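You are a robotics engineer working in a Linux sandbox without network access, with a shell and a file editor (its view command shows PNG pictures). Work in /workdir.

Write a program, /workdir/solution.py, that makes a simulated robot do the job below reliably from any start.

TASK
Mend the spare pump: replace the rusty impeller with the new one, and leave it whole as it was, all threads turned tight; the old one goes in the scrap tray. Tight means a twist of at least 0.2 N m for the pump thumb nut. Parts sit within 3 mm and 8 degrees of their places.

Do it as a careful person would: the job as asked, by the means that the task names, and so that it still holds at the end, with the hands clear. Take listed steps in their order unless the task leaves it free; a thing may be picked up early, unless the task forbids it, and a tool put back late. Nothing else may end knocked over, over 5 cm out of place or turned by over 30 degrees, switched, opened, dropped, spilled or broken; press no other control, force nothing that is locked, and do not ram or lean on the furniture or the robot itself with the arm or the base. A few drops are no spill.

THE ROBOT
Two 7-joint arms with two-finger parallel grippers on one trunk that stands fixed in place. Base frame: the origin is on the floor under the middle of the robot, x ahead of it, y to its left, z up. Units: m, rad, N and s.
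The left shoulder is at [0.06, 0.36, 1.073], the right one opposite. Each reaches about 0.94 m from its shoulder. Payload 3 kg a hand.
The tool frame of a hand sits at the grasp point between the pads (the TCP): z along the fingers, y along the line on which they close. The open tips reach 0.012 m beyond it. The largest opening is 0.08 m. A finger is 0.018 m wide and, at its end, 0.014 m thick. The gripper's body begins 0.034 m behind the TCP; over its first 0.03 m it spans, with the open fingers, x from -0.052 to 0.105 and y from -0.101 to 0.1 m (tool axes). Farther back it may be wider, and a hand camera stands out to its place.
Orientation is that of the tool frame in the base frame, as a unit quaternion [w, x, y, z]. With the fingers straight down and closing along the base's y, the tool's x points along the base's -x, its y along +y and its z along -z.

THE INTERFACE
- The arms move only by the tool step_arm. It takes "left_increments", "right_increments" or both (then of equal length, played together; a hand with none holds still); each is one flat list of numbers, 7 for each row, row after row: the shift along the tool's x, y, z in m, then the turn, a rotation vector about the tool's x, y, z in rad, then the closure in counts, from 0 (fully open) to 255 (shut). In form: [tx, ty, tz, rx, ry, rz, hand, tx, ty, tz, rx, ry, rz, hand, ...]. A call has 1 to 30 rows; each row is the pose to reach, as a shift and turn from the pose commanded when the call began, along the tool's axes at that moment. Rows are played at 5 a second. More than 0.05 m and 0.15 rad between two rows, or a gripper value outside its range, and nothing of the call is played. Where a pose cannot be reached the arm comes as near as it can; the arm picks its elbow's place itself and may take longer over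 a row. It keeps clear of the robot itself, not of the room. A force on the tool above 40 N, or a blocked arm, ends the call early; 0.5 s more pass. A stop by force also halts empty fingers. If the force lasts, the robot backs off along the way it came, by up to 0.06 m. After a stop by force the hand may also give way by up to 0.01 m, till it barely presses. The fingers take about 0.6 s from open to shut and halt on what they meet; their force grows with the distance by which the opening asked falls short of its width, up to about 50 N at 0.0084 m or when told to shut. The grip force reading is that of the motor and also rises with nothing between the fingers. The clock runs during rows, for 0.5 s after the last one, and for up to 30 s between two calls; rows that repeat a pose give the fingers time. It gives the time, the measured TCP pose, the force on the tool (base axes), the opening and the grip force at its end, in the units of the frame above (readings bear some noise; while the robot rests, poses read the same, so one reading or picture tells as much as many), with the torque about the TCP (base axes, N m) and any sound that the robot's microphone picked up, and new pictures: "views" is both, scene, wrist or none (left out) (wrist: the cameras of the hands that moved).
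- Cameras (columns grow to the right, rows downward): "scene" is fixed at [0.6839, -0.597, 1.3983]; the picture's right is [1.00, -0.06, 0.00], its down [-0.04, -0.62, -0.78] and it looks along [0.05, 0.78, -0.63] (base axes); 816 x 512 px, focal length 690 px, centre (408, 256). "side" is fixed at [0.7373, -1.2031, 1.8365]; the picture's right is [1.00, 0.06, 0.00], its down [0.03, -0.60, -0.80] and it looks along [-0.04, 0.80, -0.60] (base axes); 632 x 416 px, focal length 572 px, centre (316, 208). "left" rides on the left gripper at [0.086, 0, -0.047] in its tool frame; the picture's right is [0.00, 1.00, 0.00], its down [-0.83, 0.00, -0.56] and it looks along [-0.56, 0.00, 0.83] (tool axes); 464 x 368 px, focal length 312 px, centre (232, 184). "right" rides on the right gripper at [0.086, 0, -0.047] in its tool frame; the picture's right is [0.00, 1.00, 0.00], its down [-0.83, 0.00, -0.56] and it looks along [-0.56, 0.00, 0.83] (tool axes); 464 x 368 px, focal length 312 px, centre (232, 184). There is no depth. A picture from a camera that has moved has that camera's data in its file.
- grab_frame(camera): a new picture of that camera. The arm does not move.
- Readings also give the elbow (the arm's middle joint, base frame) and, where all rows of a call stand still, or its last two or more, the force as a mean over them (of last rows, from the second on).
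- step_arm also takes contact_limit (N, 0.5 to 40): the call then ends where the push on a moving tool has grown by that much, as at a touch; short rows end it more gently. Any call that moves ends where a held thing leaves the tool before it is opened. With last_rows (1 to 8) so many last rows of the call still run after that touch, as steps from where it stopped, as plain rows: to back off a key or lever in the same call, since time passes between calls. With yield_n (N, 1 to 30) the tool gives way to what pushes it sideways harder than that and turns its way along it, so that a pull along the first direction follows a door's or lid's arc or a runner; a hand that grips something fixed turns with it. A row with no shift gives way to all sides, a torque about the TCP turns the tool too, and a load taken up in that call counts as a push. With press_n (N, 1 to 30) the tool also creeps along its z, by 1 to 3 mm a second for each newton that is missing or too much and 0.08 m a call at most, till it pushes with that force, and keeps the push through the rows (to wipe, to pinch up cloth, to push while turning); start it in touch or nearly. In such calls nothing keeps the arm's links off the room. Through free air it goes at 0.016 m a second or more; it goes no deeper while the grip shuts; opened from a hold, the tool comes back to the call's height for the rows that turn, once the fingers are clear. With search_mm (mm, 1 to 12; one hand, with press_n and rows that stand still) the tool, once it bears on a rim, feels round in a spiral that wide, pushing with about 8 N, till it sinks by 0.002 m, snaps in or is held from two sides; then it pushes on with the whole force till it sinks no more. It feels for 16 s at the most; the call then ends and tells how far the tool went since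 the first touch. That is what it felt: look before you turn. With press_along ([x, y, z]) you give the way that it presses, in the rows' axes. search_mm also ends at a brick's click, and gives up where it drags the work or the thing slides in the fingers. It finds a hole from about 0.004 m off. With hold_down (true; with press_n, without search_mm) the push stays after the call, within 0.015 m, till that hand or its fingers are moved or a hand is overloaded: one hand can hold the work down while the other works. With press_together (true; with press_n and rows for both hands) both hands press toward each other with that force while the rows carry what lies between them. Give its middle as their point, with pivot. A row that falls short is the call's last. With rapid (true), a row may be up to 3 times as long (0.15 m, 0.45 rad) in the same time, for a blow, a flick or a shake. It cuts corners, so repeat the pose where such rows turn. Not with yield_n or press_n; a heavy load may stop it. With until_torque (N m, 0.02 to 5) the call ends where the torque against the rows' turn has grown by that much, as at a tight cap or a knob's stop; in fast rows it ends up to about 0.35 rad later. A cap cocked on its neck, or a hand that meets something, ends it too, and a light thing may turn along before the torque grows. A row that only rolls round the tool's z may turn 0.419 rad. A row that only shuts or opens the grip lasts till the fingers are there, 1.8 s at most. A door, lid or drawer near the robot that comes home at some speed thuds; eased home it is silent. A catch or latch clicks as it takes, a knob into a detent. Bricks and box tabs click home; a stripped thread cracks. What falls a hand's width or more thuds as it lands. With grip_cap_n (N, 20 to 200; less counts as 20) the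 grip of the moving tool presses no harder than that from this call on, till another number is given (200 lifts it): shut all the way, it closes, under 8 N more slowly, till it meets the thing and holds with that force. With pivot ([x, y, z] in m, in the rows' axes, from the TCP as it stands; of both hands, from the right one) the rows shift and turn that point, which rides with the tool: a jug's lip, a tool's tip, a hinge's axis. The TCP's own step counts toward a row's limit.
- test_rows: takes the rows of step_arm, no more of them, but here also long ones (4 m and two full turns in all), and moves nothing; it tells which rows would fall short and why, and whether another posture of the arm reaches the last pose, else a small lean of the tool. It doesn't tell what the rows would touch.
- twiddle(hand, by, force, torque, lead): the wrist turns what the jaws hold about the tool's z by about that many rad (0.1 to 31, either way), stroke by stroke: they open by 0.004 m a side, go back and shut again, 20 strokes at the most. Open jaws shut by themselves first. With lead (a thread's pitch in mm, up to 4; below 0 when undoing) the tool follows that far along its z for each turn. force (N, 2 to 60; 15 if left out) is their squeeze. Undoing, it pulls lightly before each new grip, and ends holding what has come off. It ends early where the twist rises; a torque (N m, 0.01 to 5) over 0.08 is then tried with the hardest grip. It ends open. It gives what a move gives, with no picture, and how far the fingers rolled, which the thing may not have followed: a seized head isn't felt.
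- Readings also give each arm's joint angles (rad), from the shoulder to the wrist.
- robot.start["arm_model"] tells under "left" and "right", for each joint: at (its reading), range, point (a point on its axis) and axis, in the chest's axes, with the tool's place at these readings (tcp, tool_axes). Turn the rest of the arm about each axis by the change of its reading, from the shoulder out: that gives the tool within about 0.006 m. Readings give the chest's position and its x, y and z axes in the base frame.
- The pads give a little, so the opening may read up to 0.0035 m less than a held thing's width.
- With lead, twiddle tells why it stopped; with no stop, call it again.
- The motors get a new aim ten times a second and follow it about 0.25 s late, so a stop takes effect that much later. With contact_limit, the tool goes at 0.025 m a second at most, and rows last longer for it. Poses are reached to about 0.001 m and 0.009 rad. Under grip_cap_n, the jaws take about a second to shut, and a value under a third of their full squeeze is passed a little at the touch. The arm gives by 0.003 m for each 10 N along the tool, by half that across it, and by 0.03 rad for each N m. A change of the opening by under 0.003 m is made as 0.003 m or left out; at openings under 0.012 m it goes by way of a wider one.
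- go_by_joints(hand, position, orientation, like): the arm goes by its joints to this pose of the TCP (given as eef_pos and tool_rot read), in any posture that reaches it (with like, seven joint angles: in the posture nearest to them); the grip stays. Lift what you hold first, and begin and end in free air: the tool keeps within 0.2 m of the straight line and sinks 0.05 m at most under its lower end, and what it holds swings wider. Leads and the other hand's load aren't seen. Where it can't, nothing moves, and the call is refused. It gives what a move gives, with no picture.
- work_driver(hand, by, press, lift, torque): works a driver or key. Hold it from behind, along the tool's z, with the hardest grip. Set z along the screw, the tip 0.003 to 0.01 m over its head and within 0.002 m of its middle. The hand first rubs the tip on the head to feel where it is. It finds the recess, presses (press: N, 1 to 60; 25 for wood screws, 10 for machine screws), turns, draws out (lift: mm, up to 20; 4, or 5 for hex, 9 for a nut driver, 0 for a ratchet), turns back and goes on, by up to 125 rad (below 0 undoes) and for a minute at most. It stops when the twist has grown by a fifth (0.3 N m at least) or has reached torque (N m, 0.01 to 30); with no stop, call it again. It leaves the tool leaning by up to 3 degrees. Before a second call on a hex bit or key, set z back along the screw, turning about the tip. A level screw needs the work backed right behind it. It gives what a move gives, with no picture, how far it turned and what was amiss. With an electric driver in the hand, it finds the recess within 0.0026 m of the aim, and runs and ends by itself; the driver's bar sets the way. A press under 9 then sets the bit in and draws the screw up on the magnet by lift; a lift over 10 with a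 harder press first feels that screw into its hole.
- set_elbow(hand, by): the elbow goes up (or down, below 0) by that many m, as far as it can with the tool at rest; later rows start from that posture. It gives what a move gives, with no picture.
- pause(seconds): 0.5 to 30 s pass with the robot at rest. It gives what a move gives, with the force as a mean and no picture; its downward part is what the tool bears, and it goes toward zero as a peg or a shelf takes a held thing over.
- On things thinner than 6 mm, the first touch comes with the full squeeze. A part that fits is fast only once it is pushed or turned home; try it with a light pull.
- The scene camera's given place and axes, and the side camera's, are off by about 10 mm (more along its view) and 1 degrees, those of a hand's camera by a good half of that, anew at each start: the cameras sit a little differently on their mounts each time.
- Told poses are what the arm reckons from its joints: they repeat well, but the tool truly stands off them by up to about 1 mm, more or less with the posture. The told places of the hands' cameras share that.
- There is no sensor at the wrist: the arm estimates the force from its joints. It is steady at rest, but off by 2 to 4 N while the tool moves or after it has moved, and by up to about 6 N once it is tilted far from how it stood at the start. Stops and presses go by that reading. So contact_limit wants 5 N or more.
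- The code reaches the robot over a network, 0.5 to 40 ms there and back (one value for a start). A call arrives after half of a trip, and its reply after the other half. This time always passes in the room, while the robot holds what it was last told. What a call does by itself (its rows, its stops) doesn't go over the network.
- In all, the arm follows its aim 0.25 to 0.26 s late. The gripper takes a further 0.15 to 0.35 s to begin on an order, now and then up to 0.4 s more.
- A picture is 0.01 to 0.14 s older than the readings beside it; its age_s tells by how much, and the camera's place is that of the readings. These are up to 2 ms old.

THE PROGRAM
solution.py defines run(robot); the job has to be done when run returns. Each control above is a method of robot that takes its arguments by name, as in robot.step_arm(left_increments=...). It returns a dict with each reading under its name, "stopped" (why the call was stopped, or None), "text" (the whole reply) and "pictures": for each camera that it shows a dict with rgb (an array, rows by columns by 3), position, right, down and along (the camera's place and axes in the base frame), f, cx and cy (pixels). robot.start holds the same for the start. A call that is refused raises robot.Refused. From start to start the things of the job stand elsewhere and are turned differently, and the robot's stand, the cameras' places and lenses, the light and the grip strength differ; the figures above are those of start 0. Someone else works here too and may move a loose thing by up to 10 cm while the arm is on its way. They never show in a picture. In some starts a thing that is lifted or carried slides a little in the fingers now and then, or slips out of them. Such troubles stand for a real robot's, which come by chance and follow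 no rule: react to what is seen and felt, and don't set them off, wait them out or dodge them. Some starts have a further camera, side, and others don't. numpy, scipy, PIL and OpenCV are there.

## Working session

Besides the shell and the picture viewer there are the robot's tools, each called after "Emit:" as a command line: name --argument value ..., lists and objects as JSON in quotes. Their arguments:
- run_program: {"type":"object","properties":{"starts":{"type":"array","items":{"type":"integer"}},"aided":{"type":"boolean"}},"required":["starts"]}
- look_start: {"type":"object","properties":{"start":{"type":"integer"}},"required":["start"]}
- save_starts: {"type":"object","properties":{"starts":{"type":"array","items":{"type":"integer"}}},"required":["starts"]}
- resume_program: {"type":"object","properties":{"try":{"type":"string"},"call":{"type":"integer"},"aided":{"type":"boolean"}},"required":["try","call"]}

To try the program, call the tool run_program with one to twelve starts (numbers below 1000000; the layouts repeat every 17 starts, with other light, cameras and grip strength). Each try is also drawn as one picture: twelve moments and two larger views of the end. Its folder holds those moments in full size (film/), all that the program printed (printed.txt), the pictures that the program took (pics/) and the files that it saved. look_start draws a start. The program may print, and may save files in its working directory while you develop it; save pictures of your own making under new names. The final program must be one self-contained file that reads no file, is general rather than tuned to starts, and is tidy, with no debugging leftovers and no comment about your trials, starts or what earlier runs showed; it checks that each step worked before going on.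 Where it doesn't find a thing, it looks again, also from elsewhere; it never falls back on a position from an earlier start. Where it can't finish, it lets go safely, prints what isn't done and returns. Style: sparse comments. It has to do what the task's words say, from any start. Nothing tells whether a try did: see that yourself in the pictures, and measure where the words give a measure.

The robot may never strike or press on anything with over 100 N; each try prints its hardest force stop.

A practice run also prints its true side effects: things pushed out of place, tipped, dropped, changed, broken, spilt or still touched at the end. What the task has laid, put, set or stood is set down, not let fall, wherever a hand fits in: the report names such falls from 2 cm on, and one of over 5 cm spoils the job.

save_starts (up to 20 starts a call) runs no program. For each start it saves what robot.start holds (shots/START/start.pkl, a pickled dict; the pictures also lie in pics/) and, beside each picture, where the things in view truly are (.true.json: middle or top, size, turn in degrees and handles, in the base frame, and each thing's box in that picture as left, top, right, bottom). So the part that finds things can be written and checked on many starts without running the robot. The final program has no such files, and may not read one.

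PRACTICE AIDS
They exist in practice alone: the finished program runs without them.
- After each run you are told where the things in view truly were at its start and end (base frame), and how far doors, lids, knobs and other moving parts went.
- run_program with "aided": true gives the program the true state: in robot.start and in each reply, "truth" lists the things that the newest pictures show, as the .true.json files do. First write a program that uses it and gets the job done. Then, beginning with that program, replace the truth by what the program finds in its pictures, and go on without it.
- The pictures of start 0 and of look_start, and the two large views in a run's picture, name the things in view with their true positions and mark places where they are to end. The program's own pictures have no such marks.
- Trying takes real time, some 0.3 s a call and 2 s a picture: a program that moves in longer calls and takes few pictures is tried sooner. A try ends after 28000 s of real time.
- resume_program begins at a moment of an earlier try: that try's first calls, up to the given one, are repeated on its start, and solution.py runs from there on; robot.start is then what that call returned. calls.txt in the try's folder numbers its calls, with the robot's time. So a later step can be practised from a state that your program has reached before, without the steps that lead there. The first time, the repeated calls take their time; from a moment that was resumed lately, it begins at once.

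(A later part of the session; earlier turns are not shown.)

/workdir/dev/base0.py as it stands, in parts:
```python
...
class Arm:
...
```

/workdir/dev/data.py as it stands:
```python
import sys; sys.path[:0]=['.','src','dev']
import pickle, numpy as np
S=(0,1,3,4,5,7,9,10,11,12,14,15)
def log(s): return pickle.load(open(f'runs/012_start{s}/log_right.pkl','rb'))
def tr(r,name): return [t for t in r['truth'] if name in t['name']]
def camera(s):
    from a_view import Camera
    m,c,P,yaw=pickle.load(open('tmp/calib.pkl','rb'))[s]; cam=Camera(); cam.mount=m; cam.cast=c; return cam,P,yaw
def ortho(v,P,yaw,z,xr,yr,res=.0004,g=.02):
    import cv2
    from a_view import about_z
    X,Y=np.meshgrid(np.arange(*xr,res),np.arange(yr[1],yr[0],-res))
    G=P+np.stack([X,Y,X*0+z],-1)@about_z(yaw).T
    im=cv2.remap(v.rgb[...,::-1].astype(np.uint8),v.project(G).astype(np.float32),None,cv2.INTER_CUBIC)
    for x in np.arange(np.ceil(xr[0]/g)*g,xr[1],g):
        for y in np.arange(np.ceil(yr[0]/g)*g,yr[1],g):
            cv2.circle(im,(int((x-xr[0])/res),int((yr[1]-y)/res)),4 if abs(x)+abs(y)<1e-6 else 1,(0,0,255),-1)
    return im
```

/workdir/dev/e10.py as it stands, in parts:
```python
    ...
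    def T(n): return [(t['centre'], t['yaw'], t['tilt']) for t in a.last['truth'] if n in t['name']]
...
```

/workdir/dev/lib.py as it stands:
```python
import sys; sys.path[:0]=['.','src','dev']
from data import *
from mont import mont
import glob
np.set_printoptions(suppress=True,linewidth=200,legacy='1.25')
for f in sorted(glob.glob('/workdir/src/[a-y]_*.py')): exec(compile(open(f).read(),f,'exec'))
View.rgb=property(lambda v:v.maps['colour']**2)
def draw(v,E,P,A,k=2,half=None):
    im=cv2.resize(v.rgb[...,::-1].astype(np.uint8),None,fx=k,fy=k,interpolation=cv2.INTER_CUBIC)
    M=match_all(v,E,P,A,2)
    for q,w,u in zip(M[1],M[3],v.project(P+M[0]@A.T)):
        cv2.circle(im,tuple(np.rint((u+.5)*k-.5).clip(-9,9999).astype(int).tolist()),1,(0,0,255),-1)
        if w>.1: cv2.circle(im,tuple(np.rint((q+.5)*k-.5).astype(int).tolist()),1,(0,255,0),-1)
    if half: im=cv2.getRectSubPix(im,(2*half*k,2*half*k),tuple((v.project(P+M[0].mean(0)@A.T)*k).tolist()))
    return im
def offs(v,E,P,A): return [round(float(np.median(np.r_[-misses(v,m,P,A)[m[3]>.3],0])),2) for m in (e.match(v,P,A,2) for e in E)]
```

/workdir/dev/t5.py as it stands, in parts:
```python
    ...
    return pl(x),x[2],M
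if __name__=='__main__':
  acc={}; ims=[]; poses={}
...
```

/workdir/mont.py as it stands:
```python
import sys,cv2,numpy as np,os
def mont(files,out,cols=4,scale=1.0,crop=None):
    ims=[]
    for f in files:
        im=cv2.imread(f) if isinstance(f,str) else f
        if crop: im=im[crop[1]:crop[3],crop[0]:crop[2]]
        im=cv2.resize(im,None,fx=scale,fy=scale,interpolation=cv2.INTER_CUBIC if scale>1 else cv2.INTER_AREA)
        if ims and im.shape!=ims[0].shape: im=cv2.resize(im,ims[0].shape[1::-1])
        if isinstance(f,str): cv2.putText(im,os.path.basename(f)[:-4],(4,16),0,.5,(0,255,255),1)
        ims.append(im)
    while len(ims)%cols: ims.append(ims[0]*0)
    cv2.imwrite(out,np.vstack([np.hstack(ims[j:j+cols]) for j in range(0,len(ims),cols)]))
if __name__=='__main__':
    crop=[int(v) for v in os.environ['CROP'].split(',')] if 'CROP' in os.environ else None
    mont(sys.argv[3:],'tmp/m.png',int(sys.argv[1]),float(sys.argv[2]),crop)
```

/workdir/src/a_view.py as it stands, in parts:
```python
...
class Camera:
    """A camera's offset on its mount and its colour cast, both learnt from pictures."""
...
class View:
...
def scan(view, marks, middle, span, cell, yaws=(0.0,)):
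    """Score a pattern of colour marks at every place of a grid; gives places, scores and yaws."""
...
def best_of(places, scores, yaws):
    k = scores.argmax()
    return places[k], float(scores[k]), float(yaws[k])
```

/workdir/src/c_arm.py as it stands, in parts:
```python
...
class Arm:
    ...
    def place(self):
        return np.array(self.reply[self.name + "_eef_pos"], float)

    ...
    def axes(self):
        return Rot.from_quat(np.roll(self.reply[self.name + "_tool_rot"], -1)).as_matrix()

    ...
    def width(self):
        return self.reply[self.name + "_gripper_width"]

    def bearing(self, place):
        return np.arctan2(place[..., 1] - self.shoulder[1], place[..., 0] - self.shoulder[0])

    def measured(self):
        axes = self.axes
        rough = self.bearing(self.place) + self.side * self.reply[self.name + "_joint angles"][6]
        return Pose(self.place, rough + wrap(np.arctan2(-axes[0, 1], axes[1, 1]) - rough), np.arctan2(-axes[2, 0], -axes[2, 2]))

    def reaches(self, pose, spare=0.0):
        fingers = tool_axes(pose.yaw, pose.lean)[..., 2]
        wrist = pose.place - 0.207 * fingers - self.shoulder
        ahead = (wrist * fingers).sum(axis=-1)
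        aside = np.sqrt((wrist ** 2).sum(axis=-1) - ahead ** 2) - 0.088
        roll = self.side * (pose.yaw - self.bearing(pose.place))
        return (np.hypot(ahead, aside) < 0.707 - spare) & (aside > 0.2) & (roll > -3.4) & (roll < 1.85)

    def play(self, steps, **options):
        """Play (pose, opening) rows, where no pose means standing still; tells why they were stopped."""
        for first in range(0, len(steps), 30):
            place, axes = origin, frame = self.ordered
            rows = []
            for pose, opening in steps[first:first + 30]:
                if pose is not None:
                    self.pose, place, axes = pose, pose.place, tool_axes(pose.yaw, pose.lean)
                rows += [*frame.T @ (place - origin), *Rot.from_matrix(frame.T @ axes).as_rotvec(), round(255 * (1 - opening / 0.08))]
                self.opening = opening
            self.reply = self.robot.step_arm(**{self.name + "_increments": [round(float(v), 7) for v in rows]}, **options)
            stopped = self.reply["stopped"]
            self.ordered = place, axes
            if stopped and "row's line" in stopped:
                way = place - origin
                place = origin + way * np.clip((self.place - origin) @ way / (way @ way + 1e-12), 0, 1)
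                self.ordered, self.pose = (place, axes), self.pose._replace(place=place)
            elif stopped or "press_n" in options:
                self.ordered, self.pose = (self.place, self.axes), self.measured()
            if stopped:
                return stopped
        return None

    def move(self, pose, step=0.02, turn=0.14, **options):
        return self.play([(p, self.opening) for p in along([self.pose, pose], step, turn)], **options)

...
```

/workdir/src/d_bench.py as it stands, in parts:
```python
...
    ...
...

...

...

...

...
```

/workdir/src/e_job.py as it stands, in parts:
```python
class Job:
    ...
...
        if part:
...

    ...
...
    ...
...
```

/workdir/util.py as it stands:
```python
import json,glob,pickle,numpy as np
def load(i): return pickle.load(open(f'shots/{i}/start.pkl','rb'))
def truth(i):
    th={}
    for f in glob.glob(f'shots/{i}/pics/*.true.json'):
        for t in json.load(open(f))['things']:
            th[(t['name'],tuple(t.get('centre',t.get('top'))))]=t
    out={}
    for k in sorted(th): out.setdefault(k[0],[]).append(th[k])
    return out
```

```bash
            if not stopped or self.place[2] < pose.place[2] + 0.0015 or self.place[2] > before - 0.001:
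                break
        return self.place[2] - pose.place[2]

    def look(self):
        return View(self.robot.grab_frame(camera=self.name)["pictures"][self.name], self.camera)
E
cat > src/d_bench.py <<'E'


HAND_BODY = np.array([[x, y, z] for x in (-0.04, -0.02, 0, 0.02, 0.04) for y in np.linspace(-0.101, 0.101, 13) for z in (-0.034,)]
                     + [[x, y, -0.034] for x in (-0.052, 0.06, 0.082, 0.105) for y in (-0.03, -0.01, 0.01, 0.03)]
                     + [[0.125, y, -0.06] for y in (-0.03, 0.03)])
YAWS = np.radians(np.arange(-270, 271, 7.5))
LEANS = (0.0, 0.08, 0.16, 0.24, 0.32, -0.15, -0.3, -0.5)
CELL = 0.01
GRID = np.stack(np.meshgrid(np.arange(-0.5, 0.5, CELL), np.arange(-0.4, 0.3, CELL), [0.0], indexing="ij"), axis=-1)[:, :, 0]


def finger_points(opening):
    return np.array([[x, side * (opening / 2 + out), z] for x in (-0.009, 0.009) for side in (1, -1)
                     for out, z in ((0, 0.012), (0.014, 0.012), (0.02, -0.011), (0.026, -0.034))])


def carried(points, pose):
    return np.asarray(pose.place)[..., None, :] + points @ np.swapaxes(tool_axes(pose.yaw, pose.lean), -1, -2)


class Part:
    def __init__(self, name, shape, home=(0.0, 0.0), fitted=True):
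        self.name, self.shape, self.fitted = name, shape, fitted
        self.home = at(home, shape.seat)
        self.place, self.axes = None, np.eye(3)


class Bench:
    """Where things stand, and where the hand has room."""

    def __init__(self, parts):
        self.parts = parts
        self.origin = self.yaw = self.tray = self.leaflet = None
        self.bare = np.zeros(GRID.shape[:2], bool)
        self.taken = []

    def spot(self, local):
        return self.origin + np.asarray(local) @ about_z(self.yaw).T

    def local(self, place):
        return (place - self.origin) @ about_z(self.yaw)

    def set_pump(self, origin, yaw):
        self.origin, self.yaw = origin, yaw
        for part in self.parts:
            if part.fitted:
                part.place, part.axes = self.spot(part.home), about_z(yaw)

    def chart(self, view):
        self.bare |= view.sample("green", view.project(self.spot(GRID)), 0.0) > 0.6

    def find_leaflet(self, view):
        """The leaflet leans back from a line behind the pump."""
        ys = np.arange(0.07, 0.3, 0.003)
        strip = np.stack(np.meshgrid(np.linspace(-0.15, 0.15, 31), ys, [0.0]), axis=-1)[:, :, 0]
        pixels = view.project(self.spot(strip))
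        pale, green = (view.sample(kind, pixels, 0.0).mean(axis=1) for kind in ("pale", "green"))
        self.leaflet = ys[np.argmin(np.cumsum(pale - 0.5 * green - 0.05))]

    def blocks(self, skip):
        floor = self.origin[2]
        blocks = [(*self.spot([x, y, 0])[:2], self.yaw, *size, floor + top) for x, y, *size, top in PUMP_BLOCKS]
        if self.tray:
            for x, y, *size in ((0.063, 0, 0, 0.053), (-0.063, 0, 0, 0.053), (0, 0.053, 0.063, 0), (0, -0.053, 0.063, 0)):
                blocks.append((*(self.tray[0] + about_z(self.tray[1]) @ [x, y, 0])[:2], self.tray[1], *size, 0.003, floor + 0.03))
        for part in self.parts:
            if part is not skip and part.place is not None:
                blocks += [(*part.place[:2], 0, 0, 0, radius, part.place[2] + top) for radius, top in part.shape.tiers]
        return blocks

    def gaps(self, points, skip=None, over=0.0):
        """How far each point is from the things that stand more than `over` high on the bench."""
        x, y, z = np.moveaxis(points, -1, 0)
        height = z - self.origin[2]
        gaps = np.maximum(0.9 * ((self.leaflet or 0.08) - self.local(points)[..., 1]) + 0.44 * height, height - 0.28)
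        for bx, by, yaw, length, width, radius, top in self.blocks(skip):
            if top > self.origin[2] + over:
                c, s = np.cos(yaw), np.sin(yaw)
                flat = np.hypot((abs(c * (x - bx) + s * (y - by)) - length).clip(0), (abs(c * (y - by) - s * (x - bx)) - width).clip(0)) - radius
                gaps = np.minimum(gaps, np.hypot(flat.clip(0), (z - top).clip(0)))
        return gaps

    def room(self, pose, part, fingers=True):
        """The hand's clearance while it takes or leaves the part in these poses."""
        body = carried(HAND_BODY, pose)
        room = np.minimum(self.gaps(body, part), body[..., 2] - self.origin[2]).min(axis=-1)
        if fingers:
            room = np.minimum(room, 0.003 + self.gaps(carried(finger_points(part.shape.width + 0.012), pose), part, 0.008).min(axis=-1))
        return room

    def effort(self, arm, pose, part, fingers=True):
        room = self.room(pose, part, fingers)
        effort = 0.1 * abs(pose.yaw - arm.bearing(pose.place)) + 40 * (0.02 - room).clip(0) + 2 * abs(pose.lean)
        return np.where(arm.reaches(pose) & (room > 0.004), effort + 0.1 * ~arm.reaches(pose, 0.01), np.inf)

    def free_spots(self, part, keep=None):
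        """Bare places on the bench, each with how much it lacks of the room that the part would like."""
        places = self.spot(GRID)
        gaps = self.gaps(places, part)
        if self.tray:
            gaps = np.minimum(gaps, np.linalg.norm(places - self.tray[0], axis=-1) - 0.06)
        explained = (gaps < 0.035) & ndimage.binary_closing(self.bare | (gaps <= 0), iterations=3)
        edge = ndimage.distance_transform_edt(np.pad(ndimage.median_filter(self.bare | explained, 3), 1))[1:-1, 1:-1] * CELL
        for place, size in self.taken + ([keep] if keep else []):
            gaps = np.minimum(gaps, np.linalg.norm(places - place, axis=-1) - size)
        radius = part.shape.tiers[0][0]
        lack = (max(radius + 0.02, 0.055) - gaps).clip(0) + (max(radius + 0.02, 0.07) - edge).clip(0)
        usable = (gaps > radius + 0.008) & (edge > 0.04)
        return places[usable], lack[usable]

    def way(self, start, goal, points, held):
        """Poses from start to goal that pass over whatever stands between."""
        poses = [start] + along([start, goal], 0.012, 0.1)
        places, yaws, leans = (np.array(column) for column in zip(*poses))
        for _ in range(70):
            tight = self.gaps(carried(points, Pose(places, yaws, leans)), held).min(axis=1) < 0.016
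            if not tight.any():
                break
            places[ndimage.binary_dilation(tight), 2] += 0.006
        for i in range(len(places)):
            for j in range(i + 2, len(places)):
                places[i:j + 1, 2] = np.maximum(places[i:j + 1, 2], np.linspace(places[i, 2], places[j, 2], j - i + 1))
        return [Pose(*p) for p in zip(places, yaws, leans)]
E
cat > src/e_job.py <<'E'


class Job:
    def __init__(self, robot):
        self.robot = robot
        self.arms = [Arm(robot, "right"), Arm(robot, "left")]
        self.arm = self.arms[0]
        self.fixed = {name: Camera() for name in ("scene", "side") if name in robot.start["pictures"]}
        self.nuts = [Part(f"thumb nut {k + 1}", NUT, stud) for k, stud in enumerate(STUDS)]
        self.cover = Part("cover", COVER)
        self.rusty = Part("rusty impeller", RUSTY)
        self.new = Part("new impeller", NEW, fitted=False)
        self.bench = Bench([*self.nuts, self.cover, self.rusty, self.new])
        self.held = self.hold = self.cover_spot = None

    # Moving

    def travel(self, goal, opening=None):
        arm = self.arm
        opening = arm.opening if opening is None else opening
        points = np.vstack([HAND_BODY, finger_points(arm.width), finger_points(opening)])
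        if self.held:
            radius = self.held.shape.tiers[0][0]
            points = np.vstack([points, self.hold[0] + rings((radius, 0), (radius / 2, 0), count=18) @ self.hold[1].T])
        way = self.bench.way(arm.pose, goal, points, self.held)
        pace = (0.02, 0.14) if self.held else (0.035, 0.3)
        rows = []
        for leg in ([arm.pose, way[0]], way, [way[-1], goal]):
            if leg is way or leg[0].place[2] != leg[-1].place[2]:
                rows += along(leg, *pace) + [leg[-1]]
        stopped = arm.play([(pose, opening) for pose in rows], rapid=not self.held)
        self.check_grip()
        if stopped:
            raise Trouble(f"the {arm.name} arm was stopped on its way")
        arm.trim()

    def rise(self, by, step=0.008):
        self.arm.move(raised(self.arm.pose, by), step)
        self.check_grip()

    def withdraw(self, arm):
        above = arm.pose._replace(place=at(arm.pose.place, arm.rest.place[2]))
        if arm.pose.place[2] < above.place[2] - 0.01:
            arm.move(above, 0.04)
        arm.move(arm.rest, 0.045, 0.3, rapid=True)

    def use(self, arm):
        if arm is not self.arm:
            self.withdraw(self.arm)
            self.arm = arm
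        if arm.pump:
            self.bench.set_pump(*arm.pump)

    def look_from(self, place, yaw=None):
        """Take a picture with the hand as near to this place as it reaches."""
        arm = self.arm
        bearing = arm.bearing(place)
        pose = Pose(place, bearing if yaw is None else yaw, arm.pose.lean if self.held else 0.0)
        outward = 1 if apart(place, arm.shoulder) < 0.5 else -1
        for _ in range(80):
            if arm.reaches(pose._replace(yaw=bearing + np.clip(pose.yaw - bearing, -1.5, 1.5)), 0.01):
                break
            pose = pose._replace(place=pose.place + 0.01 * outward * heading(bearing) + 0.005 * UP * (pose.place[2] < 1.0))
        self.travel(pose, None if self.held else 0.08)
        return arm.look()

    def fixed_views(self):
        return [View(self.robot.grab_frame(camera=name)["pictures"][name], camera) for name, camera in self.fixed.items()]

    # Finding

    def survey(self):
        for arm in self.arms:
            self.withdraw(arm)
        self.find_pump()
        for arm in sorted(self.arms, key=lambda a: -apart(a.shoulder, self.bench.origin)):
            self.use(arm)
            self.measure_pump()
        views = [self.look_from(self.bench.spot([x, -0.12, 0.36]), self.facing()) for x in (0.15, -0.15)]
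        for view in views:
            self.bench.chart(view)
        self.find_tray(views)
        self.find(self.new, views)
        self.cover_spot = self.choose_spot(self.cover, 0.0)[0], 0.075

    def facing(self):
        bearing = self.arm.bearing(self.bench.origin)
        return bearing + np.clip(wrap(self.bench.yaw + PI / 2 - bearing), -1.4, 1.4)

    def find_pump(self):
        middle = np.array([0.65, 0.0, USUAL_BENCH_HEIGHT])
        yaws = np.radians(np.arange(-180, 180, 7.5))
        guesses = sorted((best_of(*scan(view, PUMP_MARKS, middle, 0.45, 0.006, yaws)) for view in self.fixed_views()), key=lambda g: -g[1])
        guesses += [(middle + [0, y, 0], 0, -PI / 2) for y in (0, -0.25, 0.25)]
        for place, _, yaw in guesses:
            self.bench.set_pump(place, yaw)
            self.use(max(self.arms, key=lambda a: apart(a.shoulder, place)))
            view = self.look_from(self.bench.spot([0, -0.06, 0.34]), self.facing())
            place, score, yaw = best_of(*scan(view, PUMP_MARKS, place, 0.25, 0.004, np.radians(np.arange(-180, 180, 3))))
            if score > 0.55 and match_pump(view, place, yaw):
                self.bench.set_pump(place, yaw)
                self.bench.find_leaflet(view)
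                return
        raise Trouble("the pump was not found")

    def measure_pump(self):
        """Look at the pump from all round and touch it, to learn how this hand's camera sits."""
        arm, bench = self.arm, self.bench
        bearing = arm.bearing(bench.origin)
        sightings = []
        for turn, ahead, aside, height in ((0, -0.05, 0, 0.3), (1.3, 0, 0.04, 0.2), (0, -0.02, -0.05, 0.18), (0, -0.02, 0.05, 0.17),
                                           (-1.3, -0.01, 0, 0.16), (-2.6, 0, 0, 0.18)):
            yaw = bearing + arm.side * turn
            view = self.look_from(bench.origin + about_z(yaw) @ [ahead, aside * arm.side, height], yaw)
            matches = match_pump(view, bench.origin, bench.yaw)
            if matches:
                sightings.append((view, matches))
                bench.set_pump(*calibrate(sightings, bench.origin, bench.yaw))
        if len(sightings) < 4:
            raise Trouble("the closed pump could not be made out")
        inlet = bench.spot([0, 0, COVER.seat + 0.04 + 0.012])
        lean = next((lean for lean in LEANS if arm.reaches(Pose(inlet, bearing, lean))), None)
        if lean is not None:
            touch = Pose(inlet + (0.007 * lean * UP - 0.005 * np.sign(lean) * heading(bearing)), bearing, lean)
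            self.travel(raised(touch, 0.02), 0.02)
            above = arm.lower(touch, 0.02)
            self.rise(0.03, 0.02)
            if abs(above) > 0.018:
                raise Trouble("the pump's inlet was not felt")
            bench.set_pump(*calibrate(sightings, bench.origin + above * UP, bench.yaw))
        arm.pump = bench.origin, bench.yaw
        for view, _ in sightings:
            bench.chart(view)

    def search_views(self, near, glimpse):
        """Hand views of where a thing was, of where the fixed cameras see it, then of the whole bench."""
        def view_of(place, height, turn=0.0):
            if not self.held and not self.arm.reaches(Pose(at(place, 0.9), self.arm.bearing(place), 0.3)):
                self.use(min(self.arms, key=lambda a: apart(a.shoulder, place)))
            return self.look_from(at(place, self.bench.origin[2] + height), self.arm.bearing(place) + turn)

        if near is not None:
            for height, turn in ((0.2, 0.0), (0.26, 1.4), (0.26, -1.4)):
                yield view_of(near, height, turn)
        self.travel(self.arm.rest._replace(lean=self.arm.pose.lean))
        for place in [glimpse(view) for view in self.fixed_views()]:
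            if place is not None:
                yield view_of(place, 0.2)
        for x in (0.0, 0.18, 0.36, -0.18, -0.36):
            for y, turn in ((-0.12, 0.0), (0.04, -1.4 * self.arm.side)):
                yield view_of(self.bench.spot([x, y, 0]), 0.26, turn)

    def tray_in(self, view, middle, span):
        place, score, yaw = best_of(*scan(view, TRAY_MARKS, at(middle, self.bench.origin[2]), span, 0.006, np.radians(np.arange(0, 180, 10))))
        place, score, yaw = best_of(*scan(view, TRAY_MARKS, place, 0.012, 0.002, yaw + np.radians(np.r_[-9:10:3, 81:100:3])))
        return (place, yaw) if score > 0.55 else (None, None)

    def find_tray(self, views):
        bench = self.bench
        for view in chain(views, self.search_views(bench.tray and bench.tray[0], lambda v: self.tray_in(v, bench.origin, 0.55)[0])):
            tray = self.tray_in(view, bench.origin, 0.55)
            if tray[0] is not None:
                bench.tray = tray
                return
        raise Trouble("the scrap tray was not found")

    def glimpses(self, view, part):
        """Places on the bench where the picture has the part's colours, the likeliest first."""
        bench = self.bench
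        places, scores, _ = scan(view, part.shape.marks, bench.origin, 0.5, 0.003)
        likely = (scores > 0.35) & (bench.local(places)[:, 1] < bench.leaflet + 0.3 * (abs(bench.local(places)[:, 0]) > 0.28))
        places, scores = places[likely], scores[likely]
        rays = places + 0.01 * UP - view.place
        rays /= np.linalg.norm(rays, axis=1, keepdims=True)
        decoys = [(p.place + 0.01 * UP, p.shape.tiers[-1][0] + 0.003) for p in bench.parts if p is not part and p.place is not None and p.shape is not COVER]
        for middle, radius in decoys + [(bench.spot([0.098, 0.03, 0.04]), 0.016)]:
            scores[np.linalg.norm(np.cross(rays, middle - view.place), axis=1) < radius] = -1
        if part.place is not None:
            scores -= np.linalg.norm((places - part.place)[:, :2], axis=1).clip(0, 0.15)
        found = []
        while len(found) < 3 and (scores > 0).any():
            found.append(places[scores.argmax()])
            scores[np.linalg.norm(places - found[-1], axis=1) < 0.025] = -1
        return found

    def see(self, view, part):
        for place in self.glimpses(view, part):
            place, axes, quality = fit_upright(view, part.shape, place)
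            if quality > (0.7 if part.shape is NUT else 0.42):
                if part.shape.period:
                    axes = about_z(yaw_of(part.axes) + wrap(yaw_of(axes) - yaw_of(part.axes), part.shape.period))
                part.place, part.axes = place, axes
                return True
        return False

    def find(self, part, views=()):
        for view in chain(views, self.search_views(part.place, lambda v: next(iter(self.glimpses(v, part)), None))):
            if self.see(view, part):
                return
        raise Trouble(f"the {part.name} was not found")

    # Holding

    def grip(self, part):
        """Shut the fingers on the part and note how it lies between them."""
        arm = self.arm
        arm.fingers(0.0, grip_cap_n=200)
        if abs(arm.width - part.shape.width) > 0.003:
            arm.fingers(min(0.08, max(arm.width, part.shape.width) + 0.012))
            return False
        self.take_hold(part)
        return True

    def take_hold(self, part):
        axes = self.arm.axes
        self.held, self.hold = part, (axes.T @ (part.place - self.arm.place) * [1, 0, 1], axes.T @ part.axes)
        part.fitted = False

    def check_grip(self):
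        part, arm = self.held, self.arm
        if part:
            part.place, part.axes = arm.place + arm.axes @ self.hold[0], arm.axes @ self.hold[1]
            if arm.width < part.shape.width - 0.006 or "left" in (arm.reply["stopped"] or "").replace("left hand", ""):
                self.held = None
                raise Lost(f"the {part.name} slipped from the fingers")

    def check_hold(self):
        """Look whether the held part has slid in the fingers."""
        part, arm = self.held, self.arm
        self.check_grip()
        view = arm.look()
        frame = about_z(arm.pose.yaw)
        spin = 0.1 if part.shape.period else 0
        still = fit(view, part.shape.edges, part.place, part.axes, (0.0003, 0.0005, 0.0003, 0, 0.01, spin / 10), (4, 2), frame)
        slid = max((fit(view, part.shape.edges, part.place + frame @ [x, 0, z], part.axes, (0.003, 0.0005, 0.003, 0, 0.1, spin), (12, 6, 3, 2), frame)
                    for x, z in ((0, 0), (0.004, 0), (-0.004, 0), (0, -0.004))), key=lambda f: f[2])
        if slid[2] > max(0.3, still[2] + 0.1):
            part.place, part.axes = slid[:2]
            self.take_hold(part)
        return view

    def release(self):
        self.check_grip()
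        part, self.held = self.held, None
        self.arm.fingers(part.shape.width + 0.012)
        self.rise(0.05, 0.015)

    def pose_for(self, place, yaw, lean):
        """The hand's pose that puts the held part at this place."""
        return Pose(place - tool_axes(yaw, lean) @ self.hold[0], yaw, lean)

    def level_lean(self):
        """The hand's lean at which the held part is upright."""
        axis = self.hold[1][:, 2]
        return np.arctan2(-axis[0], -axis[2])

    def plan_grasp(self, part, onward=None):
        """The easiest arm and pose to take the part, counting the effort of what is to follow."""
        options = []
        for arm in self.arms:
            for lean in LEANS:
                place = part.place + (part.shape.grip + 0.006 * abs(lean)) * UP
                efforts = self.bench.effort(arm, Pose(place, YAWS, lean), part, not part.fitted)
                if part.shape is COVER:
                    efforts += 0.3 * abs(wrap(YAWS - yaw_of(part.axes) - PI / 2))
                k = efforts.argmin()
                if np.isfinite(efforts[k]):
                    later = min(onward(arm, lean), 50) if onward else 0
                    options.append((efforts[k] + later + 0.3 * (arm is not self.arm), arm, Pose(place, YAWS[k], lean)))
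        if not options:
            raise Trouble(f"no hand can get at the {part.name}")
        return min(options, key=lambda option: option[0])[1:]

    def pick_up(self, part, onward=None):
        for _ in range(10):
            arm, pose = self.plan_grasp(part, onward)
            self.use(arm)
            expected = part.place
            self.travel(raised(pose, 0.05), part.shape.width + 0.012)
            if not self.see(arm.look(), part):
                self.find(part)
                continue
            if np.linalg.norm(part.place - expected) > 0.003:
                continue
            pose = pose._replace(place=pose.place + part.place - expected)
            arm.move(raised(pose, 0.035), 0.01)
            arm.trim()
            if arm.lower(pose, 0) < 0.003 and self.between_fingers(part) and self.grip(part):
                self.rise(0.05)
                return
            self.rise(0.05, 0.015)
        raise Trouble(f"the {part.name} could not be picked up")

    def between_fingers(self, part):
        slack = (0.002, 0.002, 0.0005, 0, 0, 0.05 if part.shape.period else 0)
        place, _, quality = fit(self.arm.look(), part.shape.edges, part.place, part.axes, slack)
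        return quality > 0.22 and apart(place, part.place) < 0.002

    def choose_spot(self, part, lean):
        arm, bench = self.arm, self.bench
        places, lack = bench.free_spots(part, self.cover_spot if self.cover.fitted and part is not self.cover else None)
        costs = 60 * lack + 4 * np.linalg.norm((places - bench.spot(part.home))[:, :2], axis=1)
        grips = places + (part.shape.grip + 0.006 * abs(lean)) * UP
        costs[~arm.reaches(Pose(grips, arm.bearing(grips), lean), 0.015)] = np.inf
        best = np.inf, None, None
        for k in np.argsort(costs):
            if costs[k] >= best[0]:
                break
            efforts = costs[k] + bench.effort(arm, Pose(grips[k], YAWS, lean), part)
            if efforts.min() < best[0]:
                best = efforts.min(), places[k], YAWS[efforts.argmin()]
        if best[1] is None:
            raise Trouble(f"there is no room on the bench for the {part.name}")
        return best[1:]

    def set_down(self, pose):
        self.arm.move(raised(pose, 0.025), 0.01)
        self.check_grip()
        above = self.arm.lower(pose, 0.008)
        self.check_grip()
        if above > 0.012:
            self.rise(0.04)
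            return False
        self.release()
        return True

    def put_aside(self):
        part = self.held
        for _ in range(4):
            lean = self.level_lean()
            spot, yaw = self.choose_spot(part, lean)
            pose = self.pose_for(spot, yaw, lean)
            self.travel(raised(pose, 0.05))
            radius = part.shape.tiers[0][0]
            ground = spot + rings((radius + 0.005, 0.003), (radius * 0.6, 0.003), (radius * 0.2, 0.003), count=24)
            view = self.check_hold()
            blocked = part.shape.period != NEW.period and view.share("brass", ground) + view.share("red", ground) > 0.06
            if not blocked and self.set_down(self.pose_for(spot, yaw, lean)):
                self.find(part, [self.arm.look()])
                return
            self.bench.taken.append((spot, 0.03))
        raise Trouble(f"the {part.name} could not be set down")

    def deliver(self, part, action, onward=None):
        """Do something with the part in hand, fetching it again if it slips or will not fit."""
        for _ in range(6):
            try:
                if not self.held:
                    if part.fitted:
                        self.unscrew(part) if part.shape is NUT else self.lift_out(part)
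                    else:
                        self.pick_up(part, onward)
                try:
                    return action()
                except Misfit:
                    if self.held:
                        self.put_aside()
            except Lost:
                self.robot.pause(seconds=1.0)
                self.find(part)
        raise Trouble(f"the {part.name} could not be put in its place")

    # The pump

    def lift_out(self, part):
        for _ in range(3):
            arm, _ = self.plan_grasp(part, self.tray_effort if part is self.rusty else None)
            self.use(arm)
            _, pose = self.plan_grasp(part, self.tray_effort if part is self.rusty else None)
            self.travel(raised(pose, 0.035), part.shape.width + 0.012)
            if arm.lower(pose, 0) < 0.003 and self.grip(part):
                self.rise(STUD_TOP - part.shape.seat + 0.005, 0.003)
                return
            self.rise(0.05, 0.015)
        raise Trouble(f"the {part.name} could not be gripped")

    def insert(self, place, yaw, free):
        """Lower the held part from `free` above this place on to it, feeling for the fit."""
        arm = self.arm
        self.travel(raised(self.pose_for(place, yaw, self.level_lean()), free + 0.012))
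        turn = yaw_of(self.held.axes)
        self.check_hold()
        if self.held.shape.period:
            yaw -= wrap(yaw_of(self.held.axes) - turn)
        pose = self.pose_for(place, yaw, self.level_lean())
        arm.move(raised(pose, free + 0.004), 0.004)
        self.check_grip()
        arm.trim()
        above = arm.lower(pose, 0.004)
        for _ in range(2):
            self.check_grip()
            if above > 0.0035:
                arm.play([(None, 0.0)] * 2, press_n=6, search_mm=4, press_along=[float(v) for v in -arm.ordered[1][2]])
                above = arm.place[2] - pose.place[2]
        self.check_grip()
        if above > 0.0035:
            self.rise(free + 0.01 - above, 0.003)
            raise Misfit(f"the {self.held.name} does not go on")

    def is_seated(self, part):
        """Look whether the part sits in its place; if not, note where it is."""
        home = self.bench.spot(part.home)
        for height, turn in ((0.05, None), (0.07, 0.8), (0.07, -0.8)):
            over = home + (part.shape.grip + height) * UP
            view = self.arm.look() if turn is None else self.look_from(over, self.arm.bearing(home) + turn)
            place, axes, quality = fit_upright(view, part.shape, home, 0.005)
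            turned = wrap(yaw_of(axes) - self.bench.yaw, NEW.period) if part is self.new else 0
            if quality > 0.25 and np.linalg.norm(place - home) < 0.0022 and abs(turned) < 0.1:
                return True
        return False

    def seat_effort(self, part):
        def effort(arm, lean):
            return self.bench.effort(arm, Pose(self.bench.spot(part.home) + part.shape.grip * UP, YAWS, lean), part, False).min()

        return effort

    def seat(self):
        part, bench = self.held, self.bench
        home = bench.spot(part.home)
        self.check_hold()
        turns = wrap(bench.yaw - yaw_of(part.axes)) + part.shape.period * np.arange(-6, 7)
        yaws = self.arm.measured().yaw + turns
        efforts = bench.effort(self.arm, Pose(home + part.shape.grip * UP, yaws, self.level_lean()), part, False)
        if part is self.cover:
            efforts += 2.0 * (np.arange(-6, 7) % 3 != 0)
        if not np.isfinite(efforts.min()):
            raise Misfit(f"this hand cannot bring the {part.name} to the pump")
        self.insert(home, yaws[efforts.argmin()], 0.021 if part is self.new else STUD_TOP - COVER.seat)
        self.release()
        part.fitted = True
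        bench.set_pump(bench.origin, bench.yaw)
        if not self.is_seated(part):
            self.lift_out(part)
            raise Misfit(f"the {part.name} does not sit right")

    def tray_effort(self, arm, lean):
        return self.bench.effort(arm, Pose(self.bench.tray[0] + (0.004 + RUSTY.grip) * UP, YAWS, lean), self.rusty).min()

    def scrap(self):
        arm, bench = self.arm, self.bench
        heights = [0.12, 0.05]
        for _ in range(8):
            floor, lean = bench.tray[0] + 0.004 * UP, self.level_lean()
            efforts = bench.effort(arm, Pose(floor + RUSTY.grip * UP, YAWS, lean), self.rusty)
            if not np.isfinite(efforts.min()):
                raise Misfit("this hand cannot bring the rusty impeller to the tray")
            pose = self.pose_for(floor, YAWS[efforts.argmin()], lean)
            self.travel(raised(pose, heights[0]))
            self.find_tray([self.check_hold()])
            heights = heights[1:] if apart(bench.tray[0], floor) < 0.008 else [0.12, 0.05]
            if not heights:
                if self.set_down(pose):
                    break
                heights = [0.12, 0.05]
        if self.held or not self.is_scrapped():
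            raise Misfit("the rusty impeller is not in the tray")

    def is_scrapped(self):
        bench = self.bench
        view = self.look_from(bench.tray[0] + 0.16 * UP)
        self.find_tray([view])
        place, score, _ = best_of(*scan(view, RUSTY.marks, bench.tray[0] + 0.004 * UP, 0.03, 0.002))
        if score > 0.4:
            self.rusty.place = place
        else:
            self.find(self.rusty, [view])
        return apart(self.rusty.place, bench.tray[0]) < 0.045

    def stroke_room(self, arm, nut, lean):
        """The effort of turning this nut, and the widest span of yaws that the hand has for it."""
        pose = Pose(self.bench.spot(nut.home) + (NUT.grip + 0.006 * abs(lean)) * UP, YAWS, lean)
        spans, count = ndimage.label(arm.reaches(pose) & (self.bench.room(pose, nut, False) > 0.007))
        if not count:
            return np.inf, 0, 0
        yaws = YAWS[spans == 1 + np.bincount(spans)[1:].argmax()]
        if len(yaws) < 6:
            return np.inf, 0, 0
        return 2 / (yaws[-1] - yaws[0]) + 3 * abs(lean), yaws[0], yaws[-1]

    def regrip(self, pose, **options):
        """Open, swing to this pose and shut on the nut again."""
        arm, opening = self.arm, NUT.width + 0.012
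        swing = [(p, opening) for p in along([arm.pose, pose], 0.01, 0.41)]
        stopped = arm.play([(None, opening)] + swing + [(None, 0.0)], rapid=True, **options)
        if stopped or abs(arm.width - NUT.width) > 0.003:
            raise Trouble("the fingers lost the nut on its stud")

    def unscrew(self, nut):
        arm, lean = min(((a, lean) for a in self.arms for lean in LEANS), key=lambda o: self.stroke_room(o[0], nut, o[1])[0] + 0.2 * (o[0] is not self.arm))
        self.use(arm)
        effort, low, high = self.stroke_room(arm, nut, lean)
        if not np.isfinite(effort):
            raise Trouble(f"no hand can turn {nut.name}")
        grip = NUT.grip + 0.006 * abs(lean)
        seat = self.bench.spot(nut.home)
        self.travel(Pose(seat + (grip + 0.03) * UP, low, lean), NUT.width + 0.012)
        if arm.lower(Pose(seat + grip * UP, low, lean), 0) > 0.003:
            raise Trouble(f"the fingers do not get round {nut.name}")
        turned = 0.0
        while turned < 10:
            self.regrip(Pose(seat + (grip + min(turned * PITCH, THREAD)) * UP, low, lean), grip_cap_n=200)
            turned += (high - low) / (2 * PI)
            arm.move(raised(arm.pose, (high - low) / (2 * PI) * PITCH)._replace(yaw=high), turn=0.41, rapid=True)
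            if turned * PITCH > THREAD - 0.0005:
                pose, before = arm.pose, arm.place[2]
                arm.move(raised(pose, 0.004), 0.002)
                if arm.place[2] > before + 0.0027:
                    nut.place = arm.place - grip * UP
                    self.take_hold(nut)
                    self.rise(0.014, 0.003)
                    return
                arm.move(pose)
        raise Trouble(f"{nut.name} does not come off")

    def screw_on(self):
        nut, arm = self.held, self.arm
        self.check_hold()
        effort, low, high = self.stroke_room(arm, nut, self.level_lean())
        if not np.isfinite(effort):
            raise Misfit(f"this hand cannot turn {nut.name}")
        seat = self.bench.spot(nut.home)
        self.insert(seat + THREAD * UP, high, STUD_TOP - NUT.seat - THREAD)
        lean = self.level_lean()
        self.held, nut.fitted = None, True
        nut.place, nut.axes = seat, np.eye(3)
        grip = NUT.grip + 0.006 * abs(lean)
        turned = (high - low) / (2 * PI)
        arm.move(raised(arm.pose, -0.0007 - turned * PITCH)._replace(yaw=low), turn=0.3, rapid=True)
        firm = 0
        while firm < 2:
            if turned > 10:
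                raise Trouble(f"{nut.name} does not get tight")
            left = THREAD / PITCH - 0.4 - turned
            last = left < 0.1
            sweep = high - low if last else min(high - low, 2 * PI * left)
            start = Pose(seat + (grip + max(THREAD - turned * PITCH, 0)) * UP, low + sweep, lean)
            self.regrip(start, grip_cap_n=40 if last else 200)
            end = Pose(seat + (grip + max(THREAD - (turned + sweep / (2 * PI)) * PITCH, 0)) * UP, low, lean)
            stopped = arm.move(end, turn=0.12, until_torque=0.33) if last else arm.move(end, turn=0.41, rapid=True)
            swept = start.yaw - arm.pose.yaw
            turned += swept / (2 * PI)
            firm = firm + 1 if stopped and "torque" in stopped and (swept < 0.6 or not firm) else 0
        arm.fingers(NUT.width + 0.012)
        self.rise(0.04, 0.015)
        if not self.is_seated(nut):
            raise Trouble(f"{nut.name} is tight but not down on the cover")

    # The whole job

    def steps(self):
        deliver, aside = self.deliver, self.put_aside
        return ([("look the bench over", self.survey)]
                + [(f"take off {nut.name}", partial(deliver, nut, aside)) for nut in self.nuts]
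                + [("take off the cover", partial(deliver, self.cover, aside)),
                   ("scrap the rusty impeller", partial(deliver, self.rusty, self.scrap, self.tray_effort)),
                   ("fit the new impeller", partial(deliver, self.new, self.seat, self.seat_effort(self.new))),
                   ("fit the cover", partial(deliver, self.cover, self.seat, self.seat_effort(self.cover)))]
                + [(f"tighten {nut.name}", partial(deliver, nut, self.screw_on, lambda arm, lean, nut=nut: self.stroke_room(arm, nut, lean)[0]))
                   for nut in self.nuts[::-1]])

    def let_go(self):
        arm = self.arm
        if self.held:
            with suppress(Trouble):
                self.put_aside()
        if self.held:
            arm.lower(arm.pose._replace(place=at(arm.pose.place, self.bench.origin[2] + 0.014)), 0)
        if arm.opening == 0:
            arm.fingers(min(0.08, arm.width + 0.012))
        self.withdraw(arm)


def run(robot):
    job = Job(robot)
    steps = job.steps()
    try:
        while steps:
            steps[0][1]()
            print("Done:", steps.pop(0)[0])
    except (Trouble, robot.Refused) as why:
        print(f"Stopped: {why}. Not done:", "; ".join(name for name, _ in steps))
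    job.let_go()
E
sed -i 's/^from collections import namedtuple$/from collections import namedtuple\nfrom contextlib import suppress\nfrom functools import partial\nfrom itertools import chain/' src/a_view.py
grep -h "held\|down" runs/012_start11/printed.txt runs/012_start15/printed.txt | cut -c1-330 | tail -8
```

```text
held 25.9 [ 0.7538 -0.1267  0.773 ] 45.1 0.0182 45.0 [0.754, -0.126, 0.758] -125.0 0 [-0.6  0.4 15. ] [0.46, 0.205, 0.755]  {}
held 27.7 [ 0.7532 -0.1263  0.8599] 45.2 0.0182 45.4 [0.753, -0.125, 0.845] -125.0 0 [-0.7  1.1 14.9] [0.46, 0.205, 0.755]  {}
held 31.1 [ 0.754  -0.126   0.8597] 45.0 0.0 34.2 [0.695, -0.162, 0.758] -100.0 0 [ 67.4  16.2 101.5] [0.46, 0.205, 0.755]  {}
down 35.2 [ 0.754  -0.126   0.7643] 45.2 0.0 33.8 [0.695, -0.162, 0.758] -100.0 0 [67.1 16.5  6.1] [0.46, 0.205, 0.755]  {}
held 29.4 [ 0.7978 -0.3782  0.773 ] 45.0 0.0182 42.9 [0.797, -0.379, 0.758] 112.0 0 [ 1.1  0.  15. ] [0.53, 0.134, 0.755]  {}
held 31.1 [ 0.7975 -0.3779  0.8596] 45.0 0.0182 43.0 [0.797, -0.378, 0.844] 112.0 0 [ 0.5  0.3 15.6] [0.53, 0.134, 0.755]  {}
held 34.6 [ 0.7972 -0.3779  0.8589] 44.9 0.0182 43.0 [0.797, -0.378, 0.844] 112.0 0 [ 0.2  0.1 14.9] [0.53, 0.134, 0.755]  {}
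down 37.7 [ 0.7983 -0.3786  0.7883] 45.0 0.0 33.2 [0.799, -0.385, 0.758] 106.0 0 [ 4.1 -5.  30.3] [0.53, 0.134, 0.755] stopped in row 3 (right hand): the force on the tool changed by as much as was asked; the  {}
```

```bash
cd /workdir && python3 - <<'E'
s=open('src/e_job.py').read()
s=s.replace(''' or "left" in (arm.reply["stopped"] or "").replace("left hand", ""):''',':')
open('src/e_job.py','w').write(s)
E
cat > dev/mock.py <<'E'
from lib import *
import lib, time
from util import load, truth
class Mock:
    class Refused(Exception): pass
    def __init__(s,st):
        s.start=st; s.r=dict(st); s.t=0; s.n=0; s.pics=0; s.turn=0
        s.P={n:(np.array(st[n+'_eef_pos']),Rot.from_quat(np.roll(st[n+'_tool_rot'],-1)).as_matrix()) for n in ('left','right')}
    def pause(s,seconds): pass
    def grab_frame(s,camera): s.pics+=1; return s.start
    def step_arm(s,**k):
        n='left' if 'left_increments' in k else 'right'; rows=np.array(k[n+'_increments']).reshape(-1,7); assert 1<=len(rows)<=30
        a=np.vstack([np.zeros(7),rows]); m=3 if k.get('rapid') else 1
        assert np.linalg.norm(np.diff(a[:,:3],axis=0),axis=1).max()<=.05*m
        R=Rot.from_rotvec(a[:,3:6]); assert (R[:-1].inv()*R[1:]).magnitude().max()<=.15*m
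        p,A=s.P[n]; s.P[n]=p,A=p+A@rows[-1,:3],A@R[-1].as_matrix(); s.t+=.5+.2*len(rows); s.n+=1
        s.r=dict(s.r); s.r[n+'_eef_pos']=p; s.r[n+'_tool_rot']=np.roll(Rot.from_matrix(A).as_quat(),1); s.r['stopped']=None
        j=s.job; near=min((q for q in j.bench.parts if q.place is not None),key=lambda q:np.linalg.norm(q.place+q.shape.grip*UP-p),default=None)
        s.r[n+'_gripper_width']=.08*(1-rows[-1,6]/255) or (j.held or near).shape.width
        arm=[a for a in j.arms if a.name==n][0]
        s.r[n+'_joint angles']=[0]*6+[arm.side*(arm.pose.yaw-arm.bearing(p))]
        if 'until_torque' in k:
            s.r['stopped']='torque'; arm_y=arm.pose.yaw+R[-1].magnitude()
            s.P[n]=p,A=p,A@R[-1].as_matrix().T; s.r[n+'_tool_rot']=np.roll(Rot.from_matrix(A).as_quat(),1); s.r[n+'_joint angles']=s.q
        s.q=s.r[n+'_joint angles']
        return s.r
def go(i,move=None):
    st=load(i); T=truth(i); c=at(T['rusty impeller'][0]['centre'],.74); y=np.radians(T['rusty impeller'][0]['yaw'])
    rb=Mock(st); j=rb.job=Job(rb); b=j.bench; notes=[]
    V=[]
    for n in ('scene','side'):
        v=View(st['pictures'][n],Camera()); p,_,_=best_of(*scan(v,PUMP_MARKS,c,.1,.002,[y])); v.place=v.place+c-p; V.append(v)
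    Arm.look=lambda s:(rb.grab_frame(0),V[0])[1]
    def fp(): b.set_pump(c,y); b.find_leaflet(V[0]); b.chart(V[1])
    j.find_pump=fp; lib.match_pump=lambda *a:1; lib.calibrate=lambda s,o,yy:(c,y)
    def ft(v): b.tray=at(T['scrap tray'][0]['centre'],.74),y
    j.find_tray=ft
    def see(v,p):
        if p.place is None: p.place=at(T['new impeller'][0]['centre'],.74)
        p.place=at(p.place,.74); return True
    j.see=see; j.between_fingers=j.is_seated=lambda p:True; j.is_scrapped=lambda:True
    class NV: share=lambda *a:0
    j.check_hold=lambda:(j.check_grip(),NV())[1]
    Arm.lower=lambda s,pose,beyond:(s.move(pose,.004),0)[1]
    play=Arm.__dict__.get('_play') or Arm.play; Arm._play=play
    def chk(s,steps,**o):
        if not all(p is None or s.reaches(p,-.008) for p,_ in steps): notes.append('UNREACH:'+sys._getframe(1).f_code.co_name+'<'+sys._getframe(2).f_code.co_name)
        return play(s,steps,**o)
    Arm.play=chk
    for name,f in j.steps():
        try: f()
        except Trouble as e: notes.append('FAIL '+str(e)); break
        if name.startswith('take off'):
            p=[p for p in b.parts if name.endswith(p.name)][0]
            x=j.stroke_room(j.arm,p,j.arm.pose.lean) if p.shape is NUT else (0,0,0)
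            notes.append(f"{j.arm.name[0]}{j.arm.pose.lean:.2f} {np.degrees(x[2]-x[1]):.0f} ({b.local(p.place)[0]:.2f},{b.local(p.place)[1]:.2f})")
        elif not name.startswith('look'): notes.append(f"{j.arm.name[0]}{j.arm.pose.lean:.2f}".replace('-0.00','').replace('0.00',''))
    print(i,f'{rb.t:.0f}s {rb.n}c {rb.pics}p lf{b.leaflet:.3f}',*notes,sep='|')
    return j
if __name__=='__main__':
    t0=time.time()
    for i in range(17): go(i)
    print(time.time()-t0)
E
python3 dev/mock.py
```

```text
0|546s 219c 23p lf0.178|UNREACH:move<withdraw|l-0.00 292 (-0.15,-0.14)|l-0.00 292 (-0.20,-0.09)|l-0.00 292 (-0.22,-0.16)|l-0.00 0 (0.05,-0.16)|l|r|r|UNREACH:move<withdraw|l|l|l
1|542s 216c 23p lf0.160|UNREACH:move<withdraw|r0.00 292 (0.13,-0.08)|r0.00 292 (-0.23,-0.09)|r0.00 292 (0.20,-0.07)|r-0.00 0 (0.02,-0.15)|r|r|r|r|r|r
2|543s 218c 23p lf0.157|UNREACH:move<withdraw|r-0.00 292 (0.14,-0.06)|r-0.00 292 (-0.21,-0.09)|r-0.00 292 (0.21,0.01)|r0.00 0 (-0.09,-0.15)|r|r|r|r|r|r
3|557s 236c 23p lf0.118|UNREACH:move<withdraw|r-0.00 292 (0.05,-0.14)|r-0.00 292 (-0.06,-0.13)|r0.08 180 (0.22,-0.04)|r0.00 0 (-0.19,-0.14)|r|r|r|r0.08|r|r
4|537s 216c 23p lf0.136|r-0.00 292 (0.13,-0.08)|r-0.00 292 (-0.22,-0.10)|r-0.00 292 (0.18,-0.02)|r0.00 0 (0.01,-0.15)|r|r|r|r|r|r
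5|628s 318c 23p lf0.103|r-0.00 292 (-0.02,-0.15)|r-0.00 292 (-0.09,-0.12)|r0.08 75 (0.21,-0.05)|r-0.00 0 (0.11,-0.14)|l|r|r|r|r|r
6|587s 288c 23p lf0.109|r-0.00 292 (0.18,-0.03)|r-0.00 292 (-0.19,-0.10)|r0.08 90 (0.25,-0.01)|r-0.00 0 (0.11,-0.14)|r|r|r|r|r|r
7|542s 216c 23p lf0.130|UNREACH:move<withdraw|r0.00 292 (0.12,-0.12)|r0.00 292 (-0.14,-0.12)|r0.00 292 (-0.21,-0.09)|r-0.00 0 (-0.01,-0.15)|r|r|r|r|r|r
8|582s 280c 23p lf0.112|UNREACH:move<withdraw|r-0.00 292 (-0.03,-0.14)|r-0.00 292 (-0.10,-0.12)|r-0.00 90 (-0.17,-0.11)|r0.00 0 (0.11,-0.14)|r|r0.08|r|r|r|r
9|624s 327c 23p lf0.133|UNREACH:move<withdraw|r-0.00 292 (0.21,-0.13)|r-0.00 292 (-0.19,-0.10)|r0.16 60 (-0.26,-0.09)|r0.00 0 (-0.06,-0.15)|r|r|r|r0.16|r|r
10|580s 280c 23p lf0.112|UNREACH:move<withdraw|r0.00 292 (0.15,-0.12)|r0.00 292 (-0.12,-0.12)|r-0.00 90 (-0.19,-0.10)|r-0.00 0 (0.01,-0.15)|r|r|r|r|r|r
11|602s 305c 23p lf0.106|l-0.00 292 (0.11,-0.14)|l-0.00 292 (-0.15,-0.14)|l-0.00 68 (-0.20,-0.09)|l-0.00 0 (-0.03,-0.15)|l|r|r|r|r|r
12|549s 220c 23p lf0.127|UNREACH:move<withdraw|r-0.00 292 (-0.01,-0.15)|r-0.00 292 (-0.08,-0.12)|r-0.00 278 (-0.15,-0.12)|r0.00 0 (0.19,-0.05)|r|r|r|r|r|r
13|543s 216c 23p lf0.139|r-0.00 292 (0.13,-0.10)|r-0.00 292 (-0.12,-0.12)|r-0.00 292 (-0.19,-0.10)|r-0.00 0 (0.01,-0.15)|r|r|r|r|r|r
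14|641s 370c 23p lf0.103|UNREACH:move<withdraw|r-0.00 292 (0.17,-0.10)|r-0.00 292 (-0.17,-0.11)|r0.16 45 (-0.24,-0.09)|r-0.00 0 (-0.04,-0.15)|r|r|r|r0.16|r|r
15|620s 326c 23p lf0.097|UNREACH:move<withdraw|r-0.00 292 (-0.03,-0.14)|r-0.00 292 (-0.10,-0.12)|r-0.00 60 (0.18,-0.02)|r-0.00 0 (0.11,-0.14)|r|r|r|r|r|r
16|544s 216c 23p lf0.148|UNREACH:move<withdraw|r0.00 292 (0.11,-0.10)|r0.00 292 (-0.14,-0.12)|r0.00 292 (0.12,-0.17)|r-0.00 0 (-0.01,-0.15)|r|r|r|r|r|r
38.22809624671936
```

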